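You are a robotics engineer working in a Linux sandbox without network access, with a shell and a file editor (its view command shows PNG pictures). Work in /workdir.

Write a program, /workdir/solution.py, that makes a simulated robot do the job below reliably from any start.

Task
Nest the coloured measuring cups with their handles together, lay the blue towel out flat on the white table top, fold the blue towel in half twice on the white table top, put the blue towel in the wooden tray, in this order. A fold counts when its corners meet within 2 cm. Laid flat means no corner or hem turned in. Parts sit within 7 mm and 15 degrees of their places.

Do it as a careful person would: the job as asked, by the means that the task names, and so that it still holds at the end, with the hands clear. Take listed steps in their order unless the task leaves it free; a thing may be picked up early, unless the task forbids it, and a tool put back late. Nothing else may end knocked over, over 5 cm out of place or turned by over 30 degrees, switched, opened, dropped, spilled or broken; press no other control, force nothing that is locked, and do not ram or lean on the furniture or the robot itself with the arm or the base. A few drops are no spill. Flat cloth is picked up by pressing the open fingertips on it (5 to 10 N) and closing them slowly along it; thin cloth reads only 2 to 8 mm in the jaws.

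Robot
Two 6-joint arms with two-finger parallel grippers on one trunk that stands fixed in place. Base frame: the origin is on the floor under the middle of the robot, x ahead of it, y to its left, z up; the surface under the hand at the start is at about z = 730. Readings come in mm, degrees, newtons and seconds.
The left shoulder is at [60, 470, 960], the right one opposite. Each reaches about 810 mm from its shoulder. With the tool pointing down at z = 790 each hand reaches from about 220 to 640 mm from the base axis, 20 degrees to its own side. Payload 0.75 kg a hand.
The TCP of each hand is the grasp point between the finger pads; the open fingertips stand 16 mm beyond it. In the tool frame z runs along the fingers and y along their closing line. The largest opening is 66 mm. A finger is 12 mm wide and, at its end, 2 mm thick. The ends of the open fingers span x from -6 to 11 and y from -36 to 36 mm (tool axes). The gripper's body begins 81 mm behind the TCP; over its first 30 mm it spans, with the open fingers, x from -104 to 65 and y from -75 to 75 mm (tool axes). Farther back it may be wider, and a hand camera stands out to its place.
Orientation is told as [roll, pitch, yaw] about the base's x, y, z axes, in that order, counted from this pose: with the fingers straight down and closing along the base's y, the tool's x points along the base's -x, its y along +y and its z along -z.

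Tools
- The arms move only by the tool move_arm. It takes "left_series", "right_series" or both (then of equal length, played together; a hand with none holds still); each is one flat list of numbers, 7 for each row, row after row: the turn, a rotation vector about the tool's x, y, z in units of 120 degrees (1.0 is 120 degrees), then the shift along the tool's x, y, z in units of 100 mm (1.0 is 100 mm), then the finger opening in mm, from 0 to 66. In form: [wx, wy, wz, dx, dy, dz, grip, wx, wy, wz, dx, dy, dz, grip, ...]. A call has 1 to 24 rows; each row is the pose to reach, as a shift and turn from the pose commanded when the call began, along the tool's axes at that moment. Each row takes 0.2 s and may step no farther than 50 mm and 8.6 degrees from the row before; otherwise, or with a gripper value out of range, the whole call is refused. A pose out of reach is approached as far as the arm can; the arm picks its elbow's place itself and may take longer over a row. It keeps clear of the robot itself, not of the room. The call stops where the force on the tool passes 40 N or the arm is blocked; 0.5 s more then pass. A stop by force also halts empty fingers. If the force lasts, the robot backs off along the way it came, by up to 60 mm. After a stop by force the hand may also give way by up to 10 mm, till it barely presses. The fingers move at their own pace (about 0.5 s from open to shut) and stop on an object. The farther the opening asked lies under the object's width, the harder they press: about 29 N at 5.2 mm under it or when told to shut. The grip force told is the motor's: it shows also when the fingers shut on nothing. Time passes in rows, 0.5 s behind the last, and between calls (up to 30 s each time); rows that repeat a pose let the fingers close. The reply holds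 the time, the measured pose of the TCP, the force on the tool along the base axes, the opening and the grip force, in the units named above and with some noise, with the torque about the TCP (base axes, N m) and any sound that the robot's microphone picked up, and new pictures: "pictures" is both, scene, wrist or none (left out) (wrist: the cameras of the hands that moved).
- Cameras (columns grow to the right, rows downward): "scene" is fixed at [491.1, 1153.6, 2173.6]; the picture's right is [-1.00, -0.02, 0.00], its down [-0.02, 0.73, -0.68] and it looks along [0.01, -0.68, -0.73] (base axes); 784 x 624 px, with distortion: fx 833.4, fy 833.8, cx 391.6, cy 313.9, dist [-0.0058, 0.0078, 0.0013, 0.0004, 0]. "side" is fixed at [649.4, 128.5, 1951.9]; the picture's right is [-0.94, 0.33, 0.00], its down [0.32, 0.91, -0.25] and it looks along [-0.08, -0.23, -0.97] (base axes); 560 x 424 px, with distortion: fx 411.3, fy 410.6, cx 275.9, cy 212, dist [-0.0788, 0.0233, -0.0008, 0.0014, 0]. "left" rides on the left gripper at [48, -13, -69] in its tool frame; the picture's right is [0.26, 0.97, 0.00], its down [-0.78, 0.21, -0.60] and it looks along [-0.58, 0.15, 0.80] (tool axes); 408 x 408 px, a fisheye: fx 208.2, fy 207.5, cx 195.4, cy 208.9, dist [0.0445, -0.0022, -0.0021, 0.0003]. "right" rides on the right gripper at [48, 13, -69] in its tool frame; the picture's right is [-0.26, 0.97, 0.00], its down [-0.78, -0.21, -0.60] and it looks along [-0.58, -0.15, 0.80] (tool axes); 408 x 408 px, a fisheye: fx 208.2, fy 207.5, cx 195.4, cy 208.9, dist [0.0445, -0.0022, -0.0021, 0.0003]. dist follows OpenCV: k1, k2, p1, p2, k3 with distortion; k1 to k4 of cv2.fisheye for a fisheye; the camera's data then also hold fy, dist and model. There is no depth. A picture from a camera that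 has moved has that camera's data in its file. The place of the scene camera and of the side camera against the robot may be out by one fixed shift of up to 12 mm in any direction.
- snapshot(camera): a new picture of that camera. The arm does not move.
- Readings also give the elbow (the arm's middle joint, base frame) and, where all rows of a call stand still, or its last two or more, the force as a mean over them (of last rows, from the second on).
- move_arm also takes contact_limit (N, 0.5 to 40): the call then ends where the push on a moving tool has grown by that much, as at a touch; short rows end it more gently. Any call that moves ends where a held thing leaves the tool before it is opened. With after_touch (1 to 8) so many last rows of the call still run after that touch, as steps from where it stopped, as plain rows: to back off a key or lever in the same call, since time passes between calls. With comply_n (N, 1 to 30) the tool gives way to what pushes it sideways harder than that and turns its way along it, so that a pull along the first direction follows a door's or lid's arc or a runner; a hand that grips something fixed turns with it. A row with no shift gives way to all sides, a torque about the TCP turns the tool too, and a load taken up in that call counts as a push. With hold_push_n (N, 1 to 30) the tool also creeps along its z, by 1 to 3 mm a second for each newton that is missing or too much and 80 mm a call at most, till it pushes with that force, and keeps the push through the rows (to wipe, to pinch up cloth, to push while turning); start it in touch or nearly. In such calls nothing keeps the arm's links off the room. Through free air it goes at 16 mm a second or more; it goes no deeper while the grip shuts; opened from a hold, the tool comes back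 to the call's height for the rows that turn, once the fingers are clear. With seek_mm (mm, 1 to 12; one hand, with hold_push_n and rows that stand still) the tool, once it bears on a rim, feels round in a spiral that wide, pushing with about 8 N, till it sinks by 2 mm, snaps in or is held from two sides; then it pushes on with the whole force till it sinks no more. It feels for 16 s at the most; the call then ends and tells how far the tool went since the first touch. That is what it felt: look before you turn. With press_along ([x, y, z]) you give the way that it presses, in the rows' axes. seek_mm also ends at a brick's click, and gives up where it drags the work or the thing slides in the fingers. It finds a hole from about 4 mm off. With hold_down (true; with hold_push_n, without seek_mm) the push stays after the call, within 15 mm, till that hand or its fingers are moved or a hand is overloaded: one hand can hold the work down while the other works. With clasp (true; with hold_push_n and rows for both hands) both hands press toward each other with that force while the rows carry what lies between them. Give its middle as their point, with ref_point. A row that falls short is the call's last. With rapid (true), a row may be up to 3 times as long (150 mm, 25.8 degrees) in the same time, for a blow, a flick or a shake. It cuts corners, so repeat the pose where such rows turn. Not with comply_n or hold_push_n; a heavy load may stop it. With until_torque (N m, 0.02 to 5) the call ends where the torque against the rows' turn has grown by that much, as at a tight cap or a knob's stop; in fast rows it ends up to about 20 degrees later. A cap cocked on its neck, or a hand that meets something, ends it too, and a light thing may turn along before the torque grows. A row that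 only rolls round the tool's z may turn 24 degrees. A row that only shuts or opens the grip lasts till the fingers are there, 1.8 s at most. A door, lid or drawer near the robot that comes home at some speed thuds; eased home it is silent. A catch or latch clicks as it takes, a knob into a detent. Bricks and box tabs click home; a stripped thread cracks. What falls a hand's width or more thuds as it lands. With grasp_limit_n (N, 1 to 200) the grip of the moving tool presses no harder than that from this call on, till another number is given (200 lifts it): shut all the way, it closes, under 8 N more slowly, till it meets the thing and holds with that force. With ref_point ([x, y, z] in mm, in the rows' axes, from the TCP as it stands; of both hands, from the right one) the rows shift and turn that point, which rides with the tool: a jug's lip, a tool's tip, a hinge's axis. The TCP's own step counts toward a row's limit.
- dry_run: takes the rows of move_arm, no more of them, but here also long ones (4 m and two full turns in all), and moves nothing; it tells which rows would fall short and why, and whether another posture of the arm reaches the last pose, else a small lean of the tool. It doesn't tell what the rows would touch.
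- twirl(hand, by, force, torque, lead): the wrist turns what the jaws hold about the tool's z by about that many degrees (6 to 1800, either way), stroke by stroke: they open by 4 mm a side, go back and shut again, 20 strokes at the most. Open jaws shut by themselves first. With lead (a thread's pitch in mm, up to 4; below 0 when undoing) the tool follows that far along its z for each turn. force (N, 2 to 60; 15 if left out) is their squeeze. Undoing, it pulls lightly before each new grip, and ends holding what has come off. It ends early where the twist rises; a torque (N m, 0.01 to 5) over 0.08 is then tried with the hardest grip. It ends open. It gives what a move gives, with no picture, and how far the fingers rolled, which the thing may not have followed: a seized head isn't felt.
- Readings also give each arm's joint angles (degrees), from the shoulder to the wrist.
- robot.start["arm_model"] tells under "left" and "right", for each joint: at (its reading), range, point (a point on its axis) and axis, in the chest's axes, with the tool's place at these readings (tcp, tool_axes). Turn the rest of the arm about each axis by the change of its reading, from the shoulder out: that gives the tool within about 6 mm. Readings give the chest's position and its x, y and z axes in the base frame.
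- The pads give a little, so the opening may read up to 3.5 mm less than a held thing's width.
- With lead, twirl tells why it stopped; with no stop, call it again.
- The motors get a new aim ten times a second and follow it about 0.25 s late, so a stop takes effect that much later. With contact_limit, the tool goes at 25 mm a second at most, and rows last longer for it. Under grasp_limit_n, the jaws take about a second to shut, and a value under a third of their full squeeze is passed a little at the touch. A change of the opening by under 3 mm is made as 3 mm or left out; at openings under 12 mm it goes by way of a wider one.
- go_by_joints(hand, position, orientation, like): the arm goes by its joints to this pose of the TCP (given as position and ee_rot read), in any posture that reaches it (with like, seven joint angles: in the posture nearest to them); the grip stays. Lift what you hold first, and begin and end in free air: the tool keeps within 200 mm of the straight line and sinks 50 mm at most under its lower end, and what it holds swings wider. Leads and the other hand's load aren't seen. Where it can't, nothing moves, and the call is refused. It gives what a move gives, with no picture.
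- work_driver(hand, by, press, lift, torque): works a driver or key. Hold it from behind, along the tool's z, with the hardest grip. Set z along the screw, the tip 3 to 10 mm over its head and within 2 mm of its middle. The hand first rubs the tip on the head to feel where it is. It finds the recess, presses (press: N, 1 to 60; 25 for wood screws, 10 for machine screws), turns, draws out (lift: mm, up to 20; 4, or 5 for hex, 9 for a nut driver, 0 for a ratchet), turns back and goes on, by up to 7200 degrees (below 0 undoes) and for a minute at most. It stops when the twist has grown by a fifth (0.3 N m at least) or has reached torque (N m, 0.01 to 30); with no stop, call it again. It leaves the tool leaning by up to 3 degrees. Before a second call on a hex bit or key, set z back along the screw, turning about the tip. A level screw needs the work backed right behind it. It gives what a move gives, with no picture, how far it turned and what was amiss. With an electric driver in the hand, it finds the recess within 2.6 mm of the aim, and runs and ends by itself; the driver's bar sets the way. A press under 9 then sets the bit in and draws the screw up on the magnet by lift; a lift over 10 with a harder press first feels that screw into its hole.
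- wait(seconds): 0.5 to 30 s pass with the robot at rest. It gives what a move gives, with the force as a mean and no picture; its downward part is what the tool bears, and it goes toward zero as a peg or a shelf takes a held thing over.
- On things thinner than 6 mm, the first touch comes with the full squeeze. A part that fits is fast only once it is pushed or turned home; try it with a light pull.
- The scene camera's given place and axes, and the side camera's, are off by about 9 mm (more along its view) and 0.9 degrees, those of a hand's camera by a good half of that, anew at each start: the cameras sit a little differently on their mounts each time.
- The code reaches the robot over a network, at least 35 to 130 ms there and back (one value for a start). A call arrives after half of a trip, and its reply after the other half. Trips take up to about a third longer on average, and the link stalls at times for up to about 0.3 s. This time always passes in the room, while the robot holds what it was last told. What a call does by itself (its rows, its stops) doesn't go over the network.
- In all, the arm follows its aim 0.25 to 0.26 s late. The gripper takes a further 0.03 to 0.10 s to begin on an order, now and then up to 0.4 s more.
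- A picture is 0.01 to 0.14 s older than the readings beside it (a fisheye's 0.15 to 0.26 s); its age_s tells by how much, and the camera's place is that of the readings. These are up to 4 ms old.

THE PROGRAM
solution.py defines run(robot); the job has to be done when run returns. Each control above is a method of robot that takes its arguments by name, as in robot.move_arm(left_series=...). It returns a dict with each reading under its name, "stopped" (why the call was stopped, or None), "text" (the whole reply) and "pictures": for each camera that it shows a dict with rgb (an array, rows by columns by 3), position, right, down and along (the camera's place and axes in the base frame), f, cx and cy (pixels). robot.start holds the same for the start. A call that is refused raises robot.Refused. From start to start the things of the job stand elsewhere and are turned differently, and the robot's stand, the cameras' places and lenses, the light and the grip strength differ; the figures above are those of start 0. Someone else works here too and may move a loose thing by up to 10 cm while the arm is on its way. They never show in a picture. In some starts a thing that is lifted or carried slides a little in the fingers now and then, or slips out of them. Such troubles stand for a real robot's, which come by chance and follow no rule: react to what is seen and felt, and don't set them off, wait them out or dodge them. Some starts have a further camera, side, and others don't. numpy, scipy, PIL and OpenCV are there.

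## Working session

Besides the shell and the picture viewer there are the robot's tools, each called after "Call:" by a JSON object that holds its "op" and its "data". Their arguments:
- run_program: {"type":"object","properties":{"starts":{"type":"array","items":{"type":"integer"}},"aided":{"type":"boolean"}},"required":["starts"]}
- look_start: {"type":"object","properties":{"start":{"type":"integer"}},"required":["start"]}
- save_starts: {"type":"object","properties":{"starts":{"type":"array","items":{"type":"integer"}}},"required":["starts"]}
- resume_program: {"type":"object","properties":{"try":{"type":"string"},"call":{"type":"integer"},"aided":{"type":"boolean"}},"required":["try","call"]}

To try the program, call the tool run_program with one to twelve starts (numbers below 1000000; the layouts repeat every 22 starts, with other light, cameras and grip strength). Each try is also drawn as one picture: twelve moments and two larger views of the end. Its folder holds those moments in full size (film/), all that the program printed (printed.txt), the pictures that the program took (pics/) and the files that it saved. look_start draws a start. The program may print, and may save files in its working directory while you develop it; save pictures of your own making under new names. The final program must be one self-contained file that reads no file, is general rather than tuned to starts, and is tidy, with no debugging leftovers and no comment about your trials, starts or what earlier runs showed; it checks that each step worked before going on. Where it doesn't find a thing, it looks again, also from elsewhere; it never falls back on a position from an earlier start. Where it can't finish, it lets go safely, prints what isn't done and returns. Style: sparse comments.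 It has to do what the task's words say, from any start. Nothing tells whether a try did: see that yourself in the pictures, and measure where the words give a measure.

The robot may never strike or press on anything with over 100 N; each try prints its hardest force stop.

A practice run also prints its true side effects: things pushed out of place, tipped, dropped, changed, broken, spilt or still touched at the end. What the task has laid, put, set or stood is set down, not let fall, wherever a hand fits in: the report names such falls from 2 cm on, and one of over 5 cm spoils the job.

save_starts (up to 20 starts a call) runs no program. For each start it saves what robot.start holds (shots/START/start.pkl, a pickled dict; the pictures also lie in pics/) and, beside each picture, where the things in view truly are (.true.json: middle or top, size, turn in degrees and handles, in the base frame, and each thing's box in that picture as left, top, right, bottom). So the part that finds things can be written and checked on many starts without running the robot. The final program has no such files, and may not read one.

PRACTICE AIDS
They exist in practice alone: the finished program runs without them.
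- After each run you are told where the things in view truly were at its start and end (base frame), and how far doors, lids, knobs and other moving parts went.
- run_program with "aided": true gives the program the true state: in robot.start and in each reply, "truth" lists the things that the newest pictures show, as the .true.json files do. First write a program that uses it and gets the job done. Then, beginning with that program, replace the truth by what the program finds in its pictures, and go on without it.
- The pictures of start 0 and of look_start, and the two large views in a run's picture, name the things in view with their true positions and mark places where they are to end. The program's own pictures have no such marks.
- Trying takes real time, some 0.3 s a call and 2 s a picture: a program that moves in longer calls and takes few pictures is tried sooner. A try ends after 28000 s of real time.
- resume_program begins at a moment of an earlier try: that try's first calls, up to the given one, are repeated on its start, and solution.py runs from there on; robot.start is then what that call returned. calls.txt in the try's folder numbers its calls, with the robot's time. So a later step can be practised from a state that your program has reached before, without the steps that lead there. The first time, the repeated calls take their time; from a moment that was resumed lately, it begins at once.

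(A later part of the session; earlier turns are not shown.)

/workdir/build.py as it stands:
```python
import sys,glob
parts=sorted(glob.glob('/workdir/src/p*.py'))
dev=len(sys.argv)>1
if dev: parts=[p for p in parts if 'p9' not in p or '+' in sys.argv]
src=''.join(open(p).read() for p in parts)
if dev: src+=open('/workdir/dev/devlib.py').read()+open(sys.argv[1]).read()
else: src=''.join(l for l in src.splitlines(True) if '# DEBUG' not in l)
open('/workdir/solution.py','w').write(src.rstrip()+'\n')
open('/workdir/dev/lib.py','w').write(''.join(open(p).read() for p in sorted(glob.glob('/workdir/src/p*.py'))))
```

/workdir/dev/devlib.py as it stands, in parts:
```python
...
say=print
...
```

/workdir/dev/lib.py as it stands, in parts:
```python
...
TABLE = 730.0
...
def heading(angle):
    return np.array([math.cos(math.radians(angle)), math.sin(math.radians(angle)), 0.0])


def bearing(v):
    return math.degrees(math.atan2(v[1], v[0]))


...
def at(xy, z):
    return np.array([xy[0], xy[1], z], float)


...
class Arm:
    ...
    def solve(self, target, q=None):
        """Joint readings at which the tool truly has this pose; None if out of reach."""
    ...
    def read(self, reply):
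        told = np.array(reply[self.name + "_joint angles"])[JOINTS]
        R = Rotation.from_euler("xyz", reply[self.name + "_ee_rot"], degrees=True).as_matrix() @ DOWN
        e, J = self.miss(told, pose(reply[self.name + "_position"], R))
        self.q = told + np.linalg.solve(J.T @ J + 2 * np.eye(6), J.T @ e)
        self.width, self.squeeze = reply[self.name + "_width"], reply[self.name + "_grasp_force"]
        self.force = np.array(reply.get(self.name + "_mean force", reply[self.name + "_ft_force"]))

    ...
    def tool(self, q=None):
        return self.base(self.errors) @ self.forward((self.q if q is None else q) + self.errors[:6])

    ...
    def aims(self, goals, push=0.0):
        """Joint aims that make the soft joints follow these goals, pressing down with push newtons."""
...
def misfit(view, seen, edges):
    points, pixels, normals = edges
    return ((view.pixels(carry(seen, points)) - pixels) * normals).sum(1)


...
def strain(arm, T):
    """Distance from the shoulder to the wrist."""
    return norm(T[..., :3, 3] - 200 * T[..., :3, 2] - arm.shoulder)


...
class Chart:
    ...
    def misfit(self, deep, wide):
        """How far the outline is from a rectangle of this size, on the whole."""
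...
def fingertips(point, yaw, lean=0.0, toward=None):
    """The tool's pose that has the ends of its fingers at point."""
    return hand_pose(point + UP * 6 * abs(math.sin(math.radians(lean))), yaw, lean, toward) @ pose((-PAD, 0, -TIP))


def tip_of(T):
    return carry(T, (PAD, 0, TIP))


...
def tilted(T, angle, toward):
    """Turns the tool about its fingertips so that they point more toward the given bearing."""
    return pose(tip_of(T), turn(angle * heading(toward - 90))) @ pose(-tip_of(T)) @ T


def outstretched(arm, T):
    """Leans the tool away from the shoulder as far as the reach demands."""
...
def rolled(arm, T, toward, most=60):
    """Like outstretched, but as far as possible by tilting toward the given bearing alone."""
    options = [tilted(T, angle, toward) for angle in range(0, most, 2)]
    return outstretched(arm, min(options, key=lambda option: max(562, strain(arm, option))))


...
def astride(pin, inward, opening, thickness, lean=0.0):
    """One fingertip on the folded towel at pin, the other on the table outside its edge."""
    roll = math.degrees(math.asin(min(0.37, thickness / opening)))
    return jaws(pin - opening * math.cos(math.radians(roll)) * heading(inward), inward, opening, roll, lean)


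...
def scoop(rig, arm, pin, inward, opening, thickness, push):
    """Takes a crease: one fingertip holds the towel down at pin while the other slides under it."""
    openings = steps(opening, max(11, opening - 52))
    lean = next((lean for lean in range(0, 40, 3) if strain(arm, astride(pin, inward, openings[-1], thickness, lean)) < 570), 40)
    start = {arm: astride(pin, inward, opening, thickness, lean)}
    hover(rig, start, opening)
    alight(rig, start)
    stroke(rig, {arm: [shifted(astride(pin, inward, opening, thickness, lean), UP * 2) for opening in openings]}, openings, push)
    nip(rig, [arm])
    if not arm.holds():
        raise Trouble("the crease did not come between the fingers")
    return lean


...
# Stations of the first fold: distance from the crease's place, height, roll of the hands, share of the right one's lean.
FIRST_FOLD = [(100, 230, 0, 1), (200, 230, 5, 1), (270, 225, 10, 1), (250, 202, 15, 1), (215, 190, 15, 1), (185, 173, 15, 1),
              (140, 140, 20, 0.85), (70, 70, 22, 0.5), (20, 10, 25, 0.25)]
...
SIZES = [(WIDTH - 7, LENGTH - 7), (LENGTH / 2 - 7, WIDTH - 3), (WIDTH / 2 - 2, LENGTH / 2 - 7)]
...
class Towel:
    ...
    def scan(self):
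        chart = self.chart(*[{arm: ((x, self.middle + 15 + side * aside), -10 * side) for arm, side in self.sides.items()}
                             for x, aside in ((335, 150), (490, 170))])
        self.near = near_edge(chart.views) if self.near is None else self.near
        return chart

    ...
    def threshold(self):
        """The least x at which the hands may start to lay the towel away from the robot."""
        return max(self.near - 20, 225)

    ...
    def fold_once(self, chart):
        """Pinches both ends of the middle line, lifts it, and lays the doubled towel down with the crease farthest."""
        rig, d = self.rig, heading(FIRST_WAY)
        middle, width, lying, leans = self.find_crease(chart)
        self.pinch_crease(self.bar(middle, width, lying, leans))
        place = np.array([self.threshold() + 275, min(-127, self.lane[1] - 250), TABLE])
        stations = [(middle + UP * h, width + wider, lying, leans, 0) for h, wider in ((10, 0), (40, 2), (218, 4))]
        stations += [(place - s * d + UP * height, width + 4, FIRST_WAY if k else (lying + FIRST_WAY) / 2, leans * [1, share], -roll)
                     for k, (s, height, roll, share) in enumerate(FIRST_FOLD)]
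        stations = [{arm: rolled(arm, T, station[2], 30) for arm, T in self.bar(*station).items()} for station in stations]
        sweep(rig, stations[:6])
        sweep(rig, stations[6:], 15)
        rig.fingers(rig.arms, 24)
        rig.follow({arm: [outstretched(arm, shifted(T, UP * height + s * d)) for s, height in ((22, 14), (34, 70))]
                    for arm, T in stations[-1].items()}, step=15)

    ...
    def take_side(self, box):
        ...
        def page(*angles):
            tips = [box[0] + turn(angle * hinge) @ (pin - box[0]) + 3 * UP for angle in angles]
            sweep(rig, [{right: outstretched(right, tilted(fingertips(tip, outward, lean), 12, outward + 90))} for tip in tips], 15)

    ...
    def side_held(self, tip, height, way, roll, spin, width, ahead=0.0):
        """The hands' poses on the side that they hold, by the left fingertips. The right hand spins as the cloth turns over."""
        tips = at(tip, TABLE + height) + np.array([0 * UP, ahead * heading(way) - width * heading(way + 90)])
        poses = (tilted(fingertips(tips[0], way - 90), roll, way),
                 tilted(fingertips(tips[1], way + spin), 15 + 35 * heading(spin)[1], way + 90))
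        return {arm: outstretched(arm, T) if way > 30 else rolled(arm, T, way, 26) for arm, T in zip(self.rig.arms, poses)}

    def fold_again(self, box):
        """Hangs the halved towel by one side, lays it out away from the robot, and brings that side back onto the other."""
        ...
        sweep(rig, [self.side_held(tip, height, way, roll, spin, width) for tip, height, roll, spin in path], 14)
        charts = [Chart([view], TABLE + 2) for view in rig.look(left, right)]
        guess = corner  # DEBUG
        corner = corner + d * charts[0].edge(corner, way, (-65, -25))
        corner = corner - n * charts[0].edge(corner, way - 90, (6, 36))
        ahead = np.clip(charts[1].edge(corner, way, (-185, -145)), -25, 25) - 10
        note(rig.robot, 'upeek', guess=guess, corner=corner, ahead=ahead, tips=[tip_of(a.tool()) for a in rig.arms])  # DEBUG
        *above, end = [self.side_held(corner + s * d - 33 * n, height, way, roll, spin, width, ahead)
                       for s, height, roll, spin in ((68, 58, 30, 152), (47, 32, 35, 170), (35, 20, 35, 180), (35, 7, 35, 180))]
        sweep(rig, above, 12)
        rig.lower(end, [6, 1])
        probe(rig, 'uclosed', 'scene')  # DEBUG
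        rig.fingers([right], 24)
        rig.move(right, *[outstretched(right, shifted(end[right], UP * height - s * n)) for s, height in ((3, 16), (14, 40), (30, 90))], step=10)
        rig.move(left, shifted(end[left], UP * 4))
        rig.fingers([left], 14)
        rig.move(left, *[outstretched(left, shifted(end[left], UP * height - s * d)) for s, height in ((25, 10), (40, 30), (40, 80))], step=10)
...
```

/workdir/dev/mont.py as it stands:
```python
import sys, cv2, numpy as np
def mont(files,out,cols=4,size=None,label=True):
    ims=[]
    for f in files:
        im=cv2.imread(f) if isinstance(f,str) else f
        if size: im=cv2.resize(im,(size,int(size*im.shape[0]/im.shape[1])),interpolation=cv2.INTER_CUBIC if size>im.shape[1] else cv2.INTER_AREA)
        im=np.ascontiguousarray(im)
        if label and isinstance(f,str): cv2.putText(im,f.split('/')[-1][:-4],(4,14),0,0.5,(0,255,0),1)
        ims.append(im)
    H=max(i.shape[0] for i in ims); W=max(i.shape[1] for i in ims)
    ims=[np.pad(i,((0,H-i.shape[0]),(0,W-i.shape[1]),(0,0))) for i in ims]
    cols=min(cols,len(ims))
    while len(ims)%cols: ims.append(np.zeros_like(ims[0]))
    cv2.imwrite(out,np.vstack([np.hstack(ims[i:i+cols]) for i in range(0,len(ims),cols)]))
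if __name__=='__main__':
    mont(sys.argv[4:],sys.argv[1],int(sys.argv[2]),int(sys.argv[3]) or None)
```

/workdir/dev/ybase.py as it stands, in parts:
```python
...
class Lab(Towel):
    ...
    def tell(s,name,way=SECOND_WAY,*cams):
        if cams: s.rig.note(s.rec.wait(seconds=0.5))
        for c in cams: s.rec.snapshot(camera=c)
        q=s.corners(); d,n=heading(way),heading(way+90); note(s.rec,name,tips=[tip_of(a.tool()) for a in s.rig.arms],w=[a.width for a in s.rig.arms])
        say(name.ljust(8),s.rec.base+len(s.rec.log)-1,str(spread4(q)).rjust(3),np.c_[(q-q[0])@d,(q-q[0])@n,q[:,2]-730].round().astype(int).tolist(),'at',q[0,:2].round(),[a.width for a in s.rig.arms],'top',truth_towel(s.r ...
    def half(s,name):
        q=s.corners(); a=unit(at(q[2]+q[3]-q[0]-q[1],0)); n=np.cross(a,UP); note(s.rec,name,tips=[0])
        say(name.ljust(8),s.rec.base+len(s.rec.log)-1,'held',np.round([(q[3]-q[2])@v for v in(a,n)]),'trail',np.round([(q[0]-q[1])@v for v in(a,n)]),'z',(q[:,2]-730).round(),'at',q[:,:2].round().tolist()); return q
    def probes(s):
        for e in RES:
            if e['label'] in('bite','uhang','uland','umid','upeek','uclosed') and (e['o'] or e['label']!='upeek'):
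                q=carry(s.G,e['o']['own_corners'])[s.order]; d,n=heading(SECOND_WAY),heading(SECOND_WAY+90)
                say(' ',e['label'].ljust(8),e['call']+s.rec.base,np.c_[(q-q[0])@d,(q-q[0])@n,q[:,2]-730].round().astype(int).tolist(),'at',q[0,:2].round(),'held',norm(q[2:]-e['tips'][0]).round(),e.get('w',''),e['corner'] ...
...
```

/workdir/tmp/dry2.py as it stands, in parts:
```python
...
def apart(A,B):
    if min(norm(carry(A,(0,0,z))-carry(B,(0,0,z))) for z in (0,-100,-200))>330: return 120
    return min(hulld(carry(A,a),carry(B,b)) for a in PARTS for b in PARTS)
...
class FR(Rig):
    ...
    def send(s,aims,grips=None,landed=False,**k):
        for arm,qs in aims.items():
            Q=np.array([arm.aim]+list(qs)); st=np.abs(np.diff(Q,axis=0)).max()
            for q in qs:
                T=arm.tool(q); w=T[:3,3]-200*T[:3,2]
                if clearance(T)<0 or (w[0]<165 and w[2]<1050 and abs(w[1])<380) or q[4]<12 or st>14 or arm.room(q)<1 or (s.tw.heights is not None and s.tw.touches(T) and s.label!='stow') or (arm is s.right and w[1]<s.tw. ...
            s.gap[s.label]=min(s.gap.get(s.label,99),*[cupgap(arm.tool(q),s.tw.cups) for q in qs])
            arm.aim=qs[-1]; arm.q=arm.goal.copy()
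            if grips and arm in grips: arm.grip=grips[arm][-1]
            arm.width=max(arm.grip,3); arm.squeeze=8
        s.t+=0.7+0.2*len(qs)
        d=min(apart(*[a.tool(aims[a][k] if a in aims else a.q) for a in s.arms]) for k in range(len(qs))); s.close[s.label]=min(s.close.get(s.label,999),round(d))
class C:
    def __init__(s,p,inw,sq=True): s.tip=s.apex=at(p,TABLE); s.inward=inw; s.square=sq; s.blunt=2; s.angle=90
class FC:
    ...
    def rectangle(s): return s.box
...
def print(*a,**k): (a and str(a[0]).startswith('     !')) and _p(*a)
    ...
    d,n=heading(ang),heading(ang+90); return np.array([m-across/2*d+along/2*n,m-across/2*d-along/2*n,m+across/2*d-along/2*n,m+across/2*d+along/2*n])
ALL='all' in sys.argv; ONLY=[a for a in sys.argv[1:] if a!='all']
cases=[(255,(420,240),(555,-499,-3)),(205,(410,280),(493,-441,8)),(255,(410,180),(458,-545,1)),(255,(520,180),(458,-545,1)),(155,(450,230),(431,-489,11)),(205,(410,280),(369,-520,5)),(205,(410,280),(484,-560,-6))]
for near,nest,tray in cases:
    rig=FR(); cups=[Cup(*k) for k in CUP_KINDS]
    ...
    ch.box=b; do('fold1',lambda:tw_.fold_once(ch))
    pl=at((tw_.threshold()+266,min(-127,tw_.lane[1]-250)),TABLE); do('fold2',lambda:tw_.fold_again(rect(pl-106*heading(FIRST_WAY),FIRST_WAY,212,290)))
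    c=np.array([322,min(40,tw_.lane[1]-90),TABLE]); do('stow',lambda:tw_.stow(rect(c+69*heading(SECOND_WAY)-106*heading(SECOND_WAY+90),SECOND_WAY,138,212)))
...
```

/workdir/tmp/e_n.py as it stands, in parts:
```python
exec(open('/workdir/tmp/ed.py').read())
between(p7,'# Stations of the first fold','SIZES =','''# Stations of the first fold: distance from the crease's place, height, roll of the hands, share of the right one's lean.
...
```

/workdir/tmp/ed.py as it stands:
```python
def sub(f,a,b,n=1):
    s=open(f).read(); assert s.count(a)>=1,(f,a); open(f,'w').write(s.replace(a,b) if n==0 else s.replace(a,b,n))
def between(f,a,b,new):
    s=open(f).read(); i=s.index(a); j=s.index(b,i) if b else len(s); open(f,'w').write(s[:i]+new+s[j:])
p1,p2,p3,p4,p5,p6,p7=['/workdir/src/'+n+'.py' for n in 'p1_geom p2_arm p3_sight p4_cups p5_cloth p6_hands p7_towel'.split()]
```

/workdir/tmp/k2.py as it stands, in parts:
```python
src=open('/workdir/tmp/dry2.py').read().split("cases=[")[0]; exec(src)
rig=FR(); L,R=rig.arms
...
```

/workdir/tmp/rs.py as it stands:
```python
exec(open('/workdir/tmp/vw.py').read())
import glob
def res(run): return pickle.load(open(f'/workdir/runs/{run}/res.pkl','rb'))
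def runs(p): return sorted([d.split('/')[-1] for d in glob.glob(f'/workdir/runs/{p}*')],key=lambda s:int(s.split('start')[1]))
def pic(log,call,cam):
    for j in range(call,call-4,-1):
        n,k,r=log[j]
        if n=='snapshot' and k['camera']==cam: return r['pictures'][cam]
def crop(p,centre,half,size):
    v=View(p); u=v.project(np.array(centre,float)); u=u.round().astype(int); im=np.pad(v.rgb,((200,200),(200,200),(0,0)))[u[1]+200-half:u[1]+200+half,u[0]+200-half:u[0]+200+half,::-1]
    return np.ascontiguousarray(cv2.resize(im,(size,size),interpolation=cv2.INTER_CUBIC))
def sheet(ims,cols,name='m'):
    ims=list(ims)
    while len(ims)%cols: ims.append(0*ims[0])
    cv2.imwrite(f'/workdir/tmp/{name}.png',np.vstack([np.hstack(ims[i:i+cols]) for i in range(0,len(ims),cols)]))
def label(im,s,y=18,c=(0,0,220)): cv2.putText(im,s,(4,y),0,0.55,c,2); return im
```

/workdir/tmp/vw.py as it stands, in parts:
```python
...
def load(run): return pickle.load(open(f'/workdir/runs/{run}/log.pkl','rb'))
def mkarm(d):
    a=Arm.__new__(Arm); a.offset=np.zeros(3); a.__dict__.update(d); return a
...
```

```bash
cd /workdir; cat > tmp/e_n2.py <<'EOF'
exec(open('/workdir/tmp/ed.py').read())
sub(p6,'min(0.37, thickness / opening)','min(0.22, thickness / opening)')
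sub(p6,'range(0, 40, 3) if strain(arm, astride(pin, inward, openings[-1], thickness, lean)) < 570), 40)','range(0, 45, 3) if strain(arm, astride(pin, inward, openings[-1], thickness, lean)) < 570), 45)')
sub(p7,'place = np.array([self.threshold() + 275, min(-127, self.lane[1] - 250), TABLE])','place = np.array([self.threshold() + 265, max(-165, self.lane[0] + 172), TABLE])')
sub(p7,'(200, 230, 5, 1), (270, 225, 10, 1), (250, 202, 15, 1)','(200, 230, 5, 1), (262, 225, 10, 1), (246, 202, 15, 1)')
sub('/workdir/tmp/dry2.py','pl=at((tw_.threshold()+266,min(-127,tw_.lane[1]-250)),TABLE)','pl=at((tw_.threshold()+256+DX,max(-165,tw_.lane[0]+172)+DX),TABLE)')
sub('/workdir/tmp/dry2.py',"ALL='all'","import os; DX=float(os.environ.get('DX',0)); ALL='all'")
EOF
python3 tmp/e_n2.py; python3 build.py dev/e3.py + && python3 tmp/dry2.py fold1 fold2; DX=15 python3 tmp/dry2.py fold2
```

```text
== 255 (420, 240) (555, -499, -3) mid -98.0 site (array([440., -75., 730.]), 0)
   fold1:32 fold2:68
   apart {'tray': 30, 'scan': 84, 'fold1': 42, 'fold2': 10} cups {}
== 205 (410, 280) (493, -441, 8) mid -55.0 site (array([430., -65., 730.]), 0)
   fold1:32 fold2:69
   apart {'tray': 31, 'scan': 79, 'fold1': 26, 'fold2': 15} cups {}
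== 255 (410, 180) (458, -545, 1) mid -130.0 site (array([ 440., -110.,  730.]), -4)
   fold1:31 fold2:68
   apart {'tray': 35, 'scan': 90, 'fold1': 43, 'fold2': 10} cups {}
== 255 (520, 180) (458, -545, 1) mid -130.0 site (array([ 460., -115.,  730.]), -12)
   fold1:31 fold2:68
   apart {'tray': 35, 'scan': 89, 'fold1': 56, 'fold2': 10} cups {}
== 155 (450, 230) (431, -489, 11) mid -89.0 site (array([420., -75., 730.]), -4)
   fold1:32 fold2:69
   apart {'tray': 35, 'scan': 84, 'fold1': 26, 'fold2': 12} cups {}
== 205 (410, 280) (369, -520, 5) mid -87.0 site (array([420., -75., 730.]), -4)
   fold1:32 fold2:69
   apart {'tray': 41, 'scan': 84, 'fold1': 26, 'fold2': 12} cups {}
== 205 (410, 280) (484, -560, -6) mid -90.0 site (array([420., -75., 730.]), -4)
   fold1:32 fold2:69
   apart {'tray': 34, 'scan': 84, 'fold1': 27, 'fold2': 12} cups {}
== 255 (420, 240) (555, -499, -3) mid -98.0 site (array([440., -75., 730.]), 0)
   fold2:69
   apart {'tray': 30, 'fold2': 5} cups {}
== 205 (410, 280) (493, -441, 8) mid -55.0 site (array([430., -65., 730.]), 0)
   fold2:69
   apart {'tray': 31, 'fold2': 5} cups {}
== 255 (410, 180) (458, -545, 1) mid -130.0 site (array([ 440., -110.,  730.]), -4)
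   fold2:68
   apart {'tray': 35, 'fold2': 5} cups {}
== 255 (520, 180) (458, -545, 1) mid -130.0 site (array([ 460., -115.,  730.]), -12)
   fold2:68
   apart {'tray': 35, 'fold2': 5} cups {}
== 155 (450, 230) (431, -489, 11) mid -89.0 site (array([420., -75., 730.]), -4)
   fold2:69
   apart {'tray': 35, 'fold2': 7} cups {}
== 205 (410, 280) (369, -520, 5) mid -87.0 site (array([420., -75., 730.]), -4)
   fold2:69
   apart {'tray': 41, 'fold2': 7} cups {}
== 205 (410, 280) (484, -560, -6) mid -90.0 site (array([420., -75., 730.]), -4)
   fold2:69
   apart {'tray': 34, 'fold2': 7} cups {}
```

```bash
cd /workdir; python3 - <<'EOF'
s=open('/workdir/tmp/dry2.py').read()
s=s.replace("s.close[s.label]=min(s.close.get(s.label,999),round(d))","s.close[s.label]=min(s.close.get(s.label,999),round(d))\n        if os.environ.get('V') and s.label==os.environ['V']: _p(round(d),[round(apart(*[a.tool(aims[a][k] if a in aims else a.q) for a in s.arms])) for k in range(0,len(qs),3)],*[(tip_of(a.tool()).round().astype(int).tolist(),a.tool()[:3,2].round(2).tolist(),round(bearing(a.tool()[:3,1])-90)) for a in s.arms])")
s=s.replace("for near,nest,tray in cases:","for near,nest,tray in cases[:1 if os.environ.get('V') else 99]:")
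open('/workdir/tmp/dry2.py','w').write(s)
EOF
V=fold2 python3 tmp/dry2.py fold2;  V=fold1 python3 tmp/dry2.py fold1 | tail -8
```

```text
== 255 (420, 240) (555, -499, -3) mid -98.0 site (array([440., -75., 730.]), 0)
45 [188, 155, 117, 72, 45] ([490, 87, 965], [0.21, -0.18, -0.96], -11) ([478, -41, 815], [-0.13, 0.44, -0.89], -265)
60 [60] ([490, 87, 965], [0.21, -0.18, -0.96], -11) ([478, -41, 773], [-0.13, 0.44, -0.89], -265)
70 [70, 73] ([490, 87, 965], [0.21, -0.18, -0.96], -11) ([478, -41, 755], [-0.13, 0.44, -0.89], -265)
75 [75] ([490, 87, 965], [0.21, -0.18, -0.96], -11) ([478, -41, 745], [-0.13, 0.44, -0.89], -265)
82 [82] ([490, 87, 965], [0.21, -0.18, -0.96], -11) ([478, -41, 737], [-0.13, 0.44, -0.89], -265)
78 [88, 92, 95] ([490, 87, 965], [0.21, -0.18, -0.96], -11) ([464, -42, 736], [-0.23, 0.44, -0.87], -265)
78 [78] ([490, 87, 965], [0.21, -0.18, -0.96], -11) ([464, -42, 736], [-0.23, 0.44, -0.87], -265)
58 [67, 60, 62, 71, 87] ([490, 87, 965], [0.21, -0.18, -0.96], -11) ([388, -104, 869], [-0.22, 0.44, -0.87], -265)
21 [77, 21, 54] ([301, -23, 834], [0.05, -0.57, -0.82], 5) ([388, -104, 869], [-0.22, 0.44, -0.87], -265)
52 [59] ([302, -41, 799], [0.05, -0.57, -0.82], 5) ([388, -104, 869], [-0.22, 0.44, -0.87], -265)
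44 [51, 48, 44] ([303, -51, 774], [0.05, -0.57, -0.82], 5) ([388, -104, 869], [-0.22, 0.44, -0.87], -265)
44 [44, 44] ([303, -51, 762], [0.05, -0.57, -0.82], 5) ([388, -104, 869], [-0.22, 0.44, -0.87], -265)
45 [45] ([303, -51, 753], [0.05, -0.57, -0.82], 5) ([388, -104, 869], [-0.22, 0.44, -0.87], -265)
23 [43, 35, 23] ([307, -89, 752], [0.05, -0.57, -0.82], 5) ([388, -104, 869], [-0.22, 0.44, -0.87], -265)
17 [29, 22, 17] ([307, -89, 752], [0.05, -0.57, -0.82], 5) ([444, -55, 807], [-0.22, 0.44, -0.87], -265)
15 [15, 18, 23, 28, 33] ([305, -65, 736], [0.05, -0.57, -0.82], 5) ([444, -55, 807], [-0.22, 0.44, -0.87], -265)
35 [35] ([305, -65, 736], [0.05, -0.57, -0.82], 5) ([444, -55, 807], [-0.22, 0.44, -0.87], -265)
10 [29, 15, 25, 31, 53, 83] ([307, -95, 1027], [0.09, -0.57, -0.82], -43) ([446, -193, 1027], [-0.37, 0.44, -0.82], -257)
100 [100, 103, 110, 109, 109, 118] ([253, 26, 1037], [0.15, -0.2, -0.97], -94) ([238, -143, 1037], [0.12, 0.87, -0.48], 85)
76 [111, 96, 87, 78] ([331, 19, 974], [0.16, -0.04, -0.99], -95) ([316, -150, 974], [0.08, 0.77, -0.63], 77)
62 [77, 79, 70, 66, 63, 63, 64, 68] ([570, -2, 772], [0.64, -0.25, -0.73], -86) ([555, -171, 772], [0.04, 0.45, -0.89], 17)
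56 [69, 68, 70, 78, 73, 58, 58] ([417, 2, 808], [0.42, -0.04, -0.91], -95) ([402, -168, 808], [0.06, 0.64, -0.77], -237)
21 [57, 49, 36] ([354, 4, 750], [0.57, -0.05, -0.82], -95) ([329, -164, 750], [0.02, 0.26, -0.97], -185)
16 [16] ([354, 4, 743], [0.57, -0.05, -0.82], -95) ([329, -164, 743], [0.02, 0.26, -0.97], -185)
15 [15] ([354, 4, 738], [0.57, -0.05, -0.82], -95) ([329, -164, 738], [0.02, 0.26, -0.97], -185)
22 [22] ([354, 4, 738], [0.57, -0.05, -0.82], -95) ([329, -164, 738], [0.02, 0.26, -0.97], -185)
29 [29, 42, 56, 70] ([354, 4, 738], [0.57, -0.05, -0.82], -95) ([327, -194, 827], [0.02, 0.26, -0.97], -185)
59 [59] ([354, 4, 741], [0.57, -0.05, -0.82], -95) ([327, -194, 827], [0.02, 0.26, -0.97], -185)
59 [59] ([354, 4, 741], [0.57, -0.05, -0.82], -95) ([327, -194, 827], [0.02, 0.26, -0.97], -185)
62 [62, 72, 74, 65] ([314, 8, 817], [0.57, -0.05, -0.82], -95) ([327, -194, 827], [0.02, 0.26, -0.97], -185)
   fold2:68
   apart {'tray': 30, 'fold2': 10} cups {}
55 [55, 55, 55, 55] ([315, -75, 736], [0.59, -0.0, -0.81], 0) ([564, -76, 735], [0.56, 0.0, -0.83], -180)
55 [55] ([315, -75, 736], [0.59, -0.0, -0.81], 0) ([564, -76, 735], [0.56, 0.0, -0.83], -180)
46 [53, 56, 62, 66, 66, 55, 52, 57, 47, 47, 57, 60] ([228, -62, 959], [-0.09, -0.6, -0.8], -85) ([250, -314, 958], [-0.09, -0.57, -0.82], -265)
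56 [56, 56, 56, 67, 83, 100, 98, 97, 105] ([469, -41, 744], [0.04, -0.59, -0.81], -85) ([491, -293, 741], [-0.37, -0.18, -0.91], -265)
105 [105] ([469, -41, 744], [0.04, -0.59, -0.81], -85) ([491, -293, 741], [-0.37, -0.18, -0.91], -265)
112 [112, 121] ([503, -38, 814], [0.09, -0.65, -0.76], -85) ([525, -290, 811], [-0.25, -0.13, -0.96], -264)
   fold1:32
   apart {'tray': 30, 'fold1': 42} cups {}
```

```bash
cd /workdir; cat > tmp/e_n3.py <<'EOF'
exec(open('/workdir/tmp/ed.py').read())
sub(p7,'15 + 35 * heading(spin)[1]','24 + 24 * heading(spin)[1]')
sub(p7,'fingertips(tip, outward, lean), 12, outward + 90)','fingertips(tip, outward, lean), 22, outward + 90)')
sub(p7,'''        poses = (tilted(fingertips(tips[0], way - 90), roll, way),
                 tilted(fingertips(tips[1], way + spin), 24 + 24 * heading(spin)[1], way + 90))
        return {arm: outstretched(arm, T) if way > 30 else rolled(arm, T, way, 26) for arm, T in zip(self.rig.arms, poses)}''','''        poses = (tilted(fingertips(tips[0], way - 90), roll, way),
                 tilted(fingertips(tips[1], way + spin), 24 + 24 * heading(spin)[1], way + 90))
        return {arm: rolled(arm, T, way, 26 if way < 30 or arm is self.rig.right else 2) for arm, T in zip(self.rig.arms, poses)}''')
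EOF
python3 tmp/e_n3.py; python3 build.py dev/e3.py + && V=fold2 python3 tmp/dry2.py fold2 | sed -n '8,24p'; DX=12 python3 tmp/dry2.py fold2 | grep -v ==
```

```text
78 [78] ([490, 87, 965], [0.21, -0.18, -0.96], -11) ([464, -42, 736], [-0.23, 0.44, -0.87], -265)
60 [80, 64, 61, 69, 85] ([490, 87, 965], [0.21, -0.18, -0.96], -11) ([388, -104, 869], [-0.37, 0.42, -0.83], -265)
32 [75, 34, 57] ([301, -23, 834], [0.05, -0.57, -0.82], 5) ([388, -104, 869], [-0.37, 0.42, -0.83], -265)
53 [60] ([302, -41, 799], [0.05, -0.57, -0.82], 5) ([388, -104, 869], [-0.37, 0.42, -0.83], -265)
45 [52, 49, 45] ([303, -51, 774], [0.05, -0.57, -0.82], 5) ([388, -104, 869], [-0.37, 0.42, -0.83], -265)
45 [45, 46] ([303, -51, 762], [0.05, -0.57, -0.82], 5) ([388, -104, 869], [-0.37, 0.42, -0.83], -265)
47 [47] ([303, -51, 753], [0.05, -0.57, -0.82], 5) ([388, -104, 869], [-0.37, 0.42, -0.83], -265)
26 [46, 38, 26] ([307, -89, 752], [0.05, -0.57, -0.82], 5) ([388, -104, 869], [-0.37, 0.42, -0.83], -265)
18 [32, 25, 18] ([307, -89, 752], [0.05, -0.57, -0.82], 5) ([444, -55, 807], [-0.35, 0.44, -0.82], -264)
18 [18, 23, 28, 32, 37] ([305, -65, 736], [0.05, -0.57, -0.82], 5) ([444, -55, 807], [-0.35, 0.44, -0.82], -264)
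38 [38] ([305, -65, 736], [0.05, -0.57, -0.82], 5) ([444, -55, 807], [-0.35, 0.44, -0.82], -264)
37 [37, 57, 63, 65, 76, 94] ([307, -95, 1027], [0.09, -0.57, -0.82], -43) ([446, -193, 1027], [-0.31, 0.58, -0.75], -253)
104 [107, 107, 110, 106, 105, 114] ([253, 26, 1037], [0.15, -0.2, -0.97], -94) ([238, -143, 1037], [0.12, 0.85, -0.51], 85)
72 [107, 92, 82, 73] ([331, 19, 974], [0.16, -0.04, -0.99], -95) ([316, -150, 974], [0.08, 0.75, -0.65], 77)
63 [73, 77, 69, 66, 64, 66, 69, 75] ([570, -2, 772], [0.64, -0.25, -0.73], -86) ([555, -171, 772], [0.05, 0.53, -0.85], 18)
57 [76, 72, 70, 75, 66, 57, 60] ([417, 2, 808], [0.42, -0.04, -0.91], -95) ([402, -168, 808], [0.06, 0.65, -0.76], -238)
   fold2 TROUBLE the right hand cannot reach [ 359. -174.  801.] ['fold_again2151', 'sweep1587', 'follow383'] [array([ 60.,  47.,  67., -27.,  55., -20.]), array([  26.,   25.,  117.,   73.,   35., -163.])]
   fold2 TROUBLE the right hand cannot reach [ 359. -174.  801.] ['fold_again2151', 'sweep1587', 'follow383'] [array([ 60.,  47.,  67., -27.,  55., -20.]), array([  26.,   25.,  117.,   73.,   35., -163.])]
  
   apart {'tray': 30, 'fold2': 19} cups {}
   fold2 TROUBLE the right hand cannot reach [ 359. -174.  801.] ['fold_again2151', 'sweep1587', 'follow383'] [array([ 60.,  47.,  67., -27.,  55., -20.]), array([  26.,   25.,  117.,   73.,   35., -163.])]
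  
   apart {'tray': 31, 'fold2': 19} cups {}
   fold2 TROUBLE the right hand cannot reach [ 359. -182.  801.] ['fold_again2151', 'sweep1587', 'follow383'] [array([ 61.,  48.,  64., -27.,  57., -21.]), array([  25.,   25.,  118.,   73.,   36., -164.])]
  
   apart {'tray': 35, 'fold2': 19} cups {}
   fold2 TROUBLE the right hand cannot reach [ 359. -182.  801.] ['fold_again2151', 'sweep1587', 'follow383'] [array([ 61.,  48.,  64., -27.,  57., -21.]), array([  25.,   25.,  118.,   73.,   36., -164.])]
  
   apart {'tray': 35, 'fold2': 19} cups {}
   fold2 TROUBLE the right hand cannot reach [ 359. -174.  801.] ['fold_again2151', 'sweep1587', 'follow383'] [array([ 60.,  47.,  67., -27.,  55., -20.]), array([  26.,   25.,  117.,   73.,   35., -163.])]
  
   apart {'tray': 35, 'fold2': 18} cups {}
   fold2 TROUBLE the right hand cannot reach [ 359. -174.  801.] ['fold_again2151', 'sweep1587', 'follow383'] [array([ 60.,  47.,  67., -27.,  55., -20.]), array([  26.,   25.,  117.,   73.,   35., -163.])]
  
   apart {'tray': 41, 'fold2': 18} cups {}
   fold2 TROUBLE the right hand cannot reach [ 359. -174.  801.] ['fold_again2151', 'sweep1587', 'follow383'] [array([ 60.,  47.,  67., -27.,  55., -20.]), array([  26.,   25.,  117.,   73.,   35., -163.])]
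  
   apart {'tray': 34, 'fold2': 18} cups {}
```

```bash
cd /workdir; cat > tmp/t1.py <<'EOF'
exec(open('/workdir/tmp/vw.py').read())
ARMS=load('075_start79')[-1][2]['arms']; R=mkarm(ARMS[1]); R.offset=np.zeros(3); R.limits=R.limits*1.0; R.limits[5]=(-270,270)
for tip in ((402,-168,808),(365,-170,788),(329,-164,737),(320,-190,737)):
    print(tip)
    for spin in (120,135,150,165,180):
        o=[]
        for t in (10,15,20,25,30,40):
            T=tilted(fingertips(np.array(tip,float),-5+spin),t,85); q=R.solve(T,np.array([26,25,117,50,50,-150.])); o.append(None if q is None else round(q[5]))
        print('  ',spin,o)
EOF
python3 tmp/t1.py
```

```text
(402, -168, 808)
   120 [-84, -91, -99, -110, -121, -145]
   135 [-99, -106, -114, -125, -136, -160]
   150 [-114, -121, -129, -140, -152, -176]
   165 [-129, -136, -145, -155, -167, -191]
   180 [-144, -151, -160, -170, -182, -206]
(365, -170, 788)
   120 [-82, -90, -101, -114, -129, -157]
   135 [-97, -106, -116, -130, -144, -172]
   150 [-112, -121, -131, -145, -160, -187]
   165 [-127, -136, -147, -160, -175, -203]
   180 [-142, -151, -162, -175, -190, -218]
(329, -164, 737)
   120 [-81, -93, -110, -131, -152, -180]
   135 [-96, -108, -126, -147, -167, -195]
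   150 [-111, -124, -141, -162, -183, -210]
   165 [-126, -139, -156, -177, -198, -226]
   180 [-141, -154, -171, -193, -213, -241]
(320, -190, 737)
   120 [-85, -99, -119, -141, -160, -185]
   135 [-100, -115, -134, -156, -176, -200]
   150 [-115, -130, -149, -172, -191, -216]
   165 [-130, -145, -165, -187, -206, -231]
   180 [-145, -160, -180, -202, -222, -246]
```

```bash
cd /workdir; cat > tmp/e_n4.py <<'EOF'
exec(open('/workdir/tmp/ed.py').read())
sub(p7,'24 + 24 * heading(spin)[1]','np.interp(spin, (0, 90, 135, 165), (24, 46, 30, 18))')
sub(p7,'((68, 58, 30, 152), (47, 32, 35, 170), (35, 20, 35, 180), (35, 7, 35, 180))','((68, 58, 30, 150), (47, 32, 35, 162), (35, 20, 35, 168), (35, 7, 35, 168))')
EOF
python3 tmp/e_n4.py; python3 build.py dev/e3.py + && V=fold2 python3 tmp/dry2.py fold2 | sed -n '22,34p'; DX=12 python3 tmp/dry2.py fold2 | grep -v ==; cat dev/devlib.py | head -80
```

```text
55 [63, 65, 62, 58, 55, 58, 61, 68] ([570, -2, 772], [0.64, -0.25, -0.73], -86) ([555, -171, 772], [0.04, 0.48, -0.88], 18)
36 [70, 64, 63, 70, 61, 44, 36] ([417, 2, 808], [0.42, -0.04, -0.91], -95) ([402, -168, 808], [0.04, 0.5, -0.87], -234)
33 [38, 33, 35] ([354, 4, 750], [0.57, -0.05, -0.82], -95) ([329, -164, 750], [0.03, 0.31, -0.95], -198)
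27 [28] ([354, 4, 743], [0.57, -0.05, -0.82], -95) ([329, -164, 743], [0.03, 0.31, -0.95], -198)
27 [27] ([354, 4, 738], [0.57, -0.05, -0.82], -95) ([329, -164, 738], [0.03, 0.31, -0.95], -198)
34 [34] ([354, 4, 738], [0.57, -0.05, -0.82], -95) ([329, -164, 738], [0.03, 0.31, -0.95], -198)
39 [39, 49, 61, 73] ([354, 4, 738], [0.57, -0.05, -0.82], -95) ([327, -194, 827], [0.03, 0.31, -0.95], -198)
64 [64] ([354, 4, 741], [0.57, -0.05, -0.82], -95) ([327, -194, 827], [0.03, 0.31, -0.95], -198)
64 [64] ([354, 4, 741], [0.57, -0.05, -0.82], -95) ([327, -194, 827], [0.03, 0.31, -0.95], -198)
67 [67, 81, 80, 68] ([314, 8, 817], [0.57, -0.05, -0.82], -95) ([327, -194, 827], [0.03, 0.31, -0.95], -198)
   fold2:69
   apart {'tray': 30, 'fold2': 18} cups {}
   fold2:69
   apart {'tray': 30, 'fold2': 19} cups {}
   fold2:69
   apart {'tray': 31, 'fold2': 19} cups {}
   fold2:69
   apart {'tray': 35, 'fold2': 19} cups {}
   fold2:69
   apart {'tray': 35, 'fold2': 19} cups {}
   fold2:69
   apart {'tray': 35, 'fold2': 18} cups {}
   fold2:69
   apart {'tray': 41, 'fold2': 18} cups {}
   fold2:69
   apart {'tray': 34, 'fold2': 18} cups {}

import pickle, time, copy
np.set_printoptions(precision=1, suppress=True, linewidth=200)
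say=print
_dbg=[]
def print(*a,**k):
    if 'View' in globals() and not _dbg and QUIET: _dbg.append(open('dbg.txt','w'))
    say(*a,**(dict(file=_dbg[0],flush=True) if _dbg else {}))
QUIET=False
class Timeout(BaseException): pass
class Rec:
    limit=1e9
    def __init__(s, robot):
        s.rig=None; s.base=0; s.robot=robot; s.start=robot.start; s.Refused=robot.Refused; s.log=[('start',{},robot.start)]; s.last=robot.start; s.t=robot.start.get('t',0)
    def __getattr__(s,name):
        f=getattr(s.robot,name)
        def g(**kw):
            if s.t>s.limit: raise Timeout()
            t0=time.time(); r=f(**kw); r['wall']=time.time()-t0; r['arms']=copy.deepcopy([a.__dict__ for a in s.rig.arms]) if s.rig else None; s.log.append((name,kw,r)); s.last=r; s.t=r.get('t',s.t); r.get('stopped') and print('STOP',r['stopped'][:60]); return r
        return g
    def save(s): print('wall',round(sum(r.get('wall',0) for _,_,r in s.log[1:])),'pics',round(sum(r.get('wall',0) for n,_,r in s.log[1:] if n=='snapshot')),'sim',round(s.t-s.start['t'])); pickle.dump(s.log,open('log.pkl','wb'))
def towel_truth(rec,cam='side'):
    r=rec.snapshot(camera=cam)
    for o in r.get('truth',[]) if isinstance(r.get('truth'),list) else r.get('truth',{}).get('things',[]):
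        if 'towel' in o['name']: return o
def things(r):
    t=r.get('truth',[]); return t['things'] if isinstance(t,dict) else t
def true_cups(truth):
    out={}
    D=[120,90,82,70,61,52,39]
    for o in truth:
        if 'measure' in o['name']:
            i=int(np.argmin([abs(o['size'][1]-d) for d in D])); a=math.radians(o['yaw'])
            out[i]=np.array([o['centre'][0]-25*math.cos(a),o['centre'][1]-25*math.sin(a),o['yaw'],*o['foot_top_z'],o['tilt']])
    return out
def keep(obj,name='state.pkl'):
    rig=obj.rig; rb=rig.robot; rig.robot=None
    d=dict(arms=[a.__dict__ for a in rig.arms],cups=[{k:v for k,v in c.__dict__.items() if k not in('pinches','stations')} for c in obj.cups],bare=obj.bare)
    pickle.dump(d,open(name,'wb')); rig.robot=rb
def restore(rec,path):
    d=pickle.load(open(path,'rb'))
    rig=Rig.__new__(Rig); rig.robot=rec; rig.stopped=None; rig.arms=[]
    for a in d['arms']:
        arm=Arm.__new__(Arm); arm.__dict__.update(a); rig.arms.append(arm)
    rig.left,rig.right=rig.arms; rec.rig=rig
    return rig,d
def gauge(run):
    d=pickle.load(open(f'/workdir/runs/{run}/survey.pkl','rb')); s=int(run.split('start')[1])%22
    import json,glob
    tr={}
    for f in glob.glob(f'/workdir/shots/{s}/pics/*.true.json'):
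        t=json.load(open(f)); tr.update(true_cups(t['things'] if isinstance(t,dict) else t))
    ks=[k for k in tr if d['cups'][k]['pose'] is not None]
    A=np.array([tr[k][:2] for k in ks]); B=np.array([d['cups'][k]['pose'][:2,3] for k in ks])
    a,b=A-A.mean(0),B-B.mean(0); th=math.atan2((a[:,0]*b[:,1]-a[:,1]*b[:,0]).sum(),(a*b).sum())
    G=pose((0,0,0),turn(UP*math.degrees(th))); G[:2,3]=B.mean(0)-G[:2,:2]@A.mean(0)
    return G
def tw(rec,G,label='',cam='side'):
    o=towel_truth(rec,cam)
    if o is None: print(label,'towel not in view'); return None
    c=carry(G,o['own_corners']); print(label,'call',len(rec.log)-1+rec.base,c.round().astype(int).tolist(),'open',o['lies_open'],'top',o['top_z'],{k:v for k,v in o.items() if k not in('name','centre','corners','top_z','own_corners','lies_open','box')} or ''); return c
def resume(rec,run,call):
    """call: number in calls.txt of that run"""
    log=pickle.load(open(f'/workdir/runs/{run}/log.pkl','rb'))
    total=int(open(f'/workdir/runs/{run}/calls.txt').read().strip().split('\n')[-1].split()[0]); i=call-(total-(len(log)-1)); assert i>0
    rig=Rig.__new__(Rig); rig.robot=rec; rig.stopped=None; rig.arms=[]
    for a in log[i][2]['arms']:
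        arm=Arm.__new__(Arm); arm.__dict__.update(a); rig.arms.append(arm)
    rig.left,rig.right=rig.arms; rec.rig=rig; rec.base=call
    if 'left_width' in log[i][2]: rig.note(log[i][2])
    return rig
def report(rig): print('   ',*[f'{a.name} {tip_of(a.tool())} err {a.tool()[:3,3]-a.wanted()[:3,3]} w {a.width} g {a.squeeze} f {a.force};' for a in rig.arms])
def shots(rig,*names):
    rig.note(rig.robot.wait(seconds=0.5))
    for n in names: rig.robot.snapshot(camera=n)
def meets(c): print('   meet 0-3',(c[0]-c[3]).round(),'1-2',(c[1]-c[2]).round(),'0-1',(c[0]-c[1]).round(),'3-2',(c[3]-c[2]).round())
def spread4(c): return round(max(norm(a-b) for a in c for b in c))
def truth_of(rec):
    for n,k,r in rec.log[::-1]:
        for o in things(r):
```

```bash
cd /workdir; cat > tmp/q/23.todo <<'EOF'
# 074_start79 533
ch=T.scan(); T.fold_once(ch); ch=T.scan(); T.half('half'); box=ch.rectangle(); say(box[:,:2].round().tolist(),ch.misfit(*SIZES[1]))
try: T.fold_again(box)
finally: T.probes()
ch=T.scan(); T.tell('quarter'); box=ch.rectangle(); say(box[:,:2].round().tolist(),ch.misfit(*SIZES[2]))
EOF
python3 build.py dev/ybase.py
```

```text
(no output)
```

Call:
{"op": "resume_program", "data": {"try": "074_start79", "call": 533, "aided": true}}

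```text
start 79: the program ran to its end; ended at 896 s after 86 calls; force stops 0; side effects: none; picture: runs/078_start79/film.png
truly, at the start (base frame, mm): plastic measure middle [592.0, 70.0, 753.0], turned -2.0 degrees; plastic measure middle [699.0, -116.0, 753.0], turned 9.0 degrees; plastic measure middle [354.0, 179.0, 753.0], turned 149.0 degrees; plastic measure middle [392.0, -23.0, 752.0], turned 179.0 degrees; plastic measure middle [676.0, 208.0, 752.0], turned -34.0 degrees; plastic measure middle [356.0, -131.0, 752.0], turned -90.0 degrees; plastic measure middle [278.0, 30.0, 751.0], turned -97.0 degrees; blue towel middle [505.0, -273.0, 758.0], its own corners [[544.0, -275.0, 731.0], [477.0, -399.0, 731.0], [553.0, -315.0, 731.0], [487.0, -143.0, 731.0]], 18% lying open; white table top top [595.0, -240.0, 730.0], turned 90.0 degrees; wooden tray top [458.0, -545.0, 736.0], turned -89.0 degrees; wooden tray middle [458.0, -545.0, 745.0], turned -89.0 degrees
truly, at the end (base frame, mm): plastic measure middle [436.0, 179.0, 753.0], turned 1.0 degrees; plastic measure middle [437.0, 176.0, 757.0], turned 2.0 degrees; plastic measure middle [436.0, 174.0, 761.0], turned 1.0 degrees; plastic measure middle [435.0, 176.0, 764.0], turned 2.0 degrees; plastic measure middle [434.0, 175.0, 768.0], turned 1.0 degrees; plastic measure middle [435.0, 176.0, 771.0], turned -2.0 degrees; plastic measure middle [437.0, 178.0, 775.0], turned 1.0 degrees; blue towel middle [393.0, -63.0, 735.0], its own corners [[335.0, 25.0, 738.0], [321.0, 28.0, 731.0], [371.0, 76.0, 733.0], [366.0, 63.0, 731.0]], 28% lying open; white table top top [595.0, -240.0, 730.0], turned 90.0 degrees; wooden tray top [458.0, -545.0, 736.0], turned -89.0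 degrees; wooden tray middle [458.0, -545.0, 745.0], turned -89.0 degrees
half     566 held [2. 4.] trail [-0.  2.] z [3. 5. 3. 1.] at [[296.0, -325.0], [294.0, -325.0], [268.0, -31.0], [273.0, -29.0]]
[[267.0, -36.0], [293.0, -324.0], [509.0, -306.0], [482.0, -21.0]] 8.846153346769825
  bite     590 [[0, 0, 4], [-4, 5, 4], [-47, 278, 40], [-41, 282, 22]] at [ 294. -321.] held [51. 38.] [4.1, 2.6] 
  uhang    593 [[0, 0, 41], [-10, 11, 48], [-21, 4, 342], [-9, 2, 333]] at [257.  36.] held [50. 39.] [2.6, 2.6] 
  uland    595 [[0, 0, 1], [-2, 17, 1], [20, 1, 285], [32, 1, 275]] at [294.  31.] held [50. 39.] [2.6, 2.6] 
  umid     597 [[0, 0, 1], [1, 14, 3], [184, -23, 60], [197, -29, 58]] at [358.  57.] held [49. 37.] [2.6, 3.0] 
  upeek    601 [[0, 0, 1], [3, 14, 3], [34, -40, 114], [48, -42, 107]] at [364.  57.] held [50. 39.]  [338.  25.]
  uclosed  605 [[0, 0, 1], [4, 13, 3], [-21, -46, 45], [-6, -48, 38]] at [369.  56.] held [50. 36.] [2.6, 2.6] 
quarter  619  69 [[0, 0, 1], [4, 13, 3], [-42, -38, 1], [-28, -40, 8]] at [367.  59.] [65.9, 65.5] top 754.0
[[355.0, 77.0], [287.0, -179.0], [434.0, -187.0], [493.0, 20.0]] 57.16029478923468
clock 5096 5337
```

```bash
cd /workdir; cat tmp/y.py | head -30; python3 tmp/y.py 078_start79 cols=5 size=380
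```

```text
exec(open('/workdir/tmp/rs.py').read())
def ysheet(rs,cols=6,size=300,only=None,half=110):
    ims=[]
    for r in rs:
        r=runs(r)[0]; log=load(r)
        for e in res(r):
            if 'tips' not in e or only and not re.match(only,e['label']): continue
            for j in range(e['call']-2,e['call']+1):
                n,k,x=log[j]
                if n!='snapshot' or any(log[i][0]!='snapshot' for i in range(j,e['call']+1)): continue
                p=x['pictures'][k['camera']]; o=[t for t in things(x) if 'towel' in t['name']]
                if k['camera'] in('scene','side'): im=crop(p,o[0]['centre'] if o else (420,-90,760),half if k['camera']=='scene' else int(half*0.75),size)
                else: im=np.ascontiguousarray(cv2.resize(p['rgb'][...,::-1],(size,size),interpolation=cv2.INTER_AREA if size<408 else cv2.INTER_CUBIC))
                ims.append(label(im,r[:3]+' '+e['label']))
    sheet(ims,cols)
if __name__=='__main__':
    a=[x for x in sys.argv[1:] if '=' not in x]; k={x.split('=')[0]:(int(x.split('=')[1]) if x.split('=')[1].isdigit() else x.split('=')[1]) for x in sys.argv[1:] if '=' in x}; ysheet(a,**k)
```

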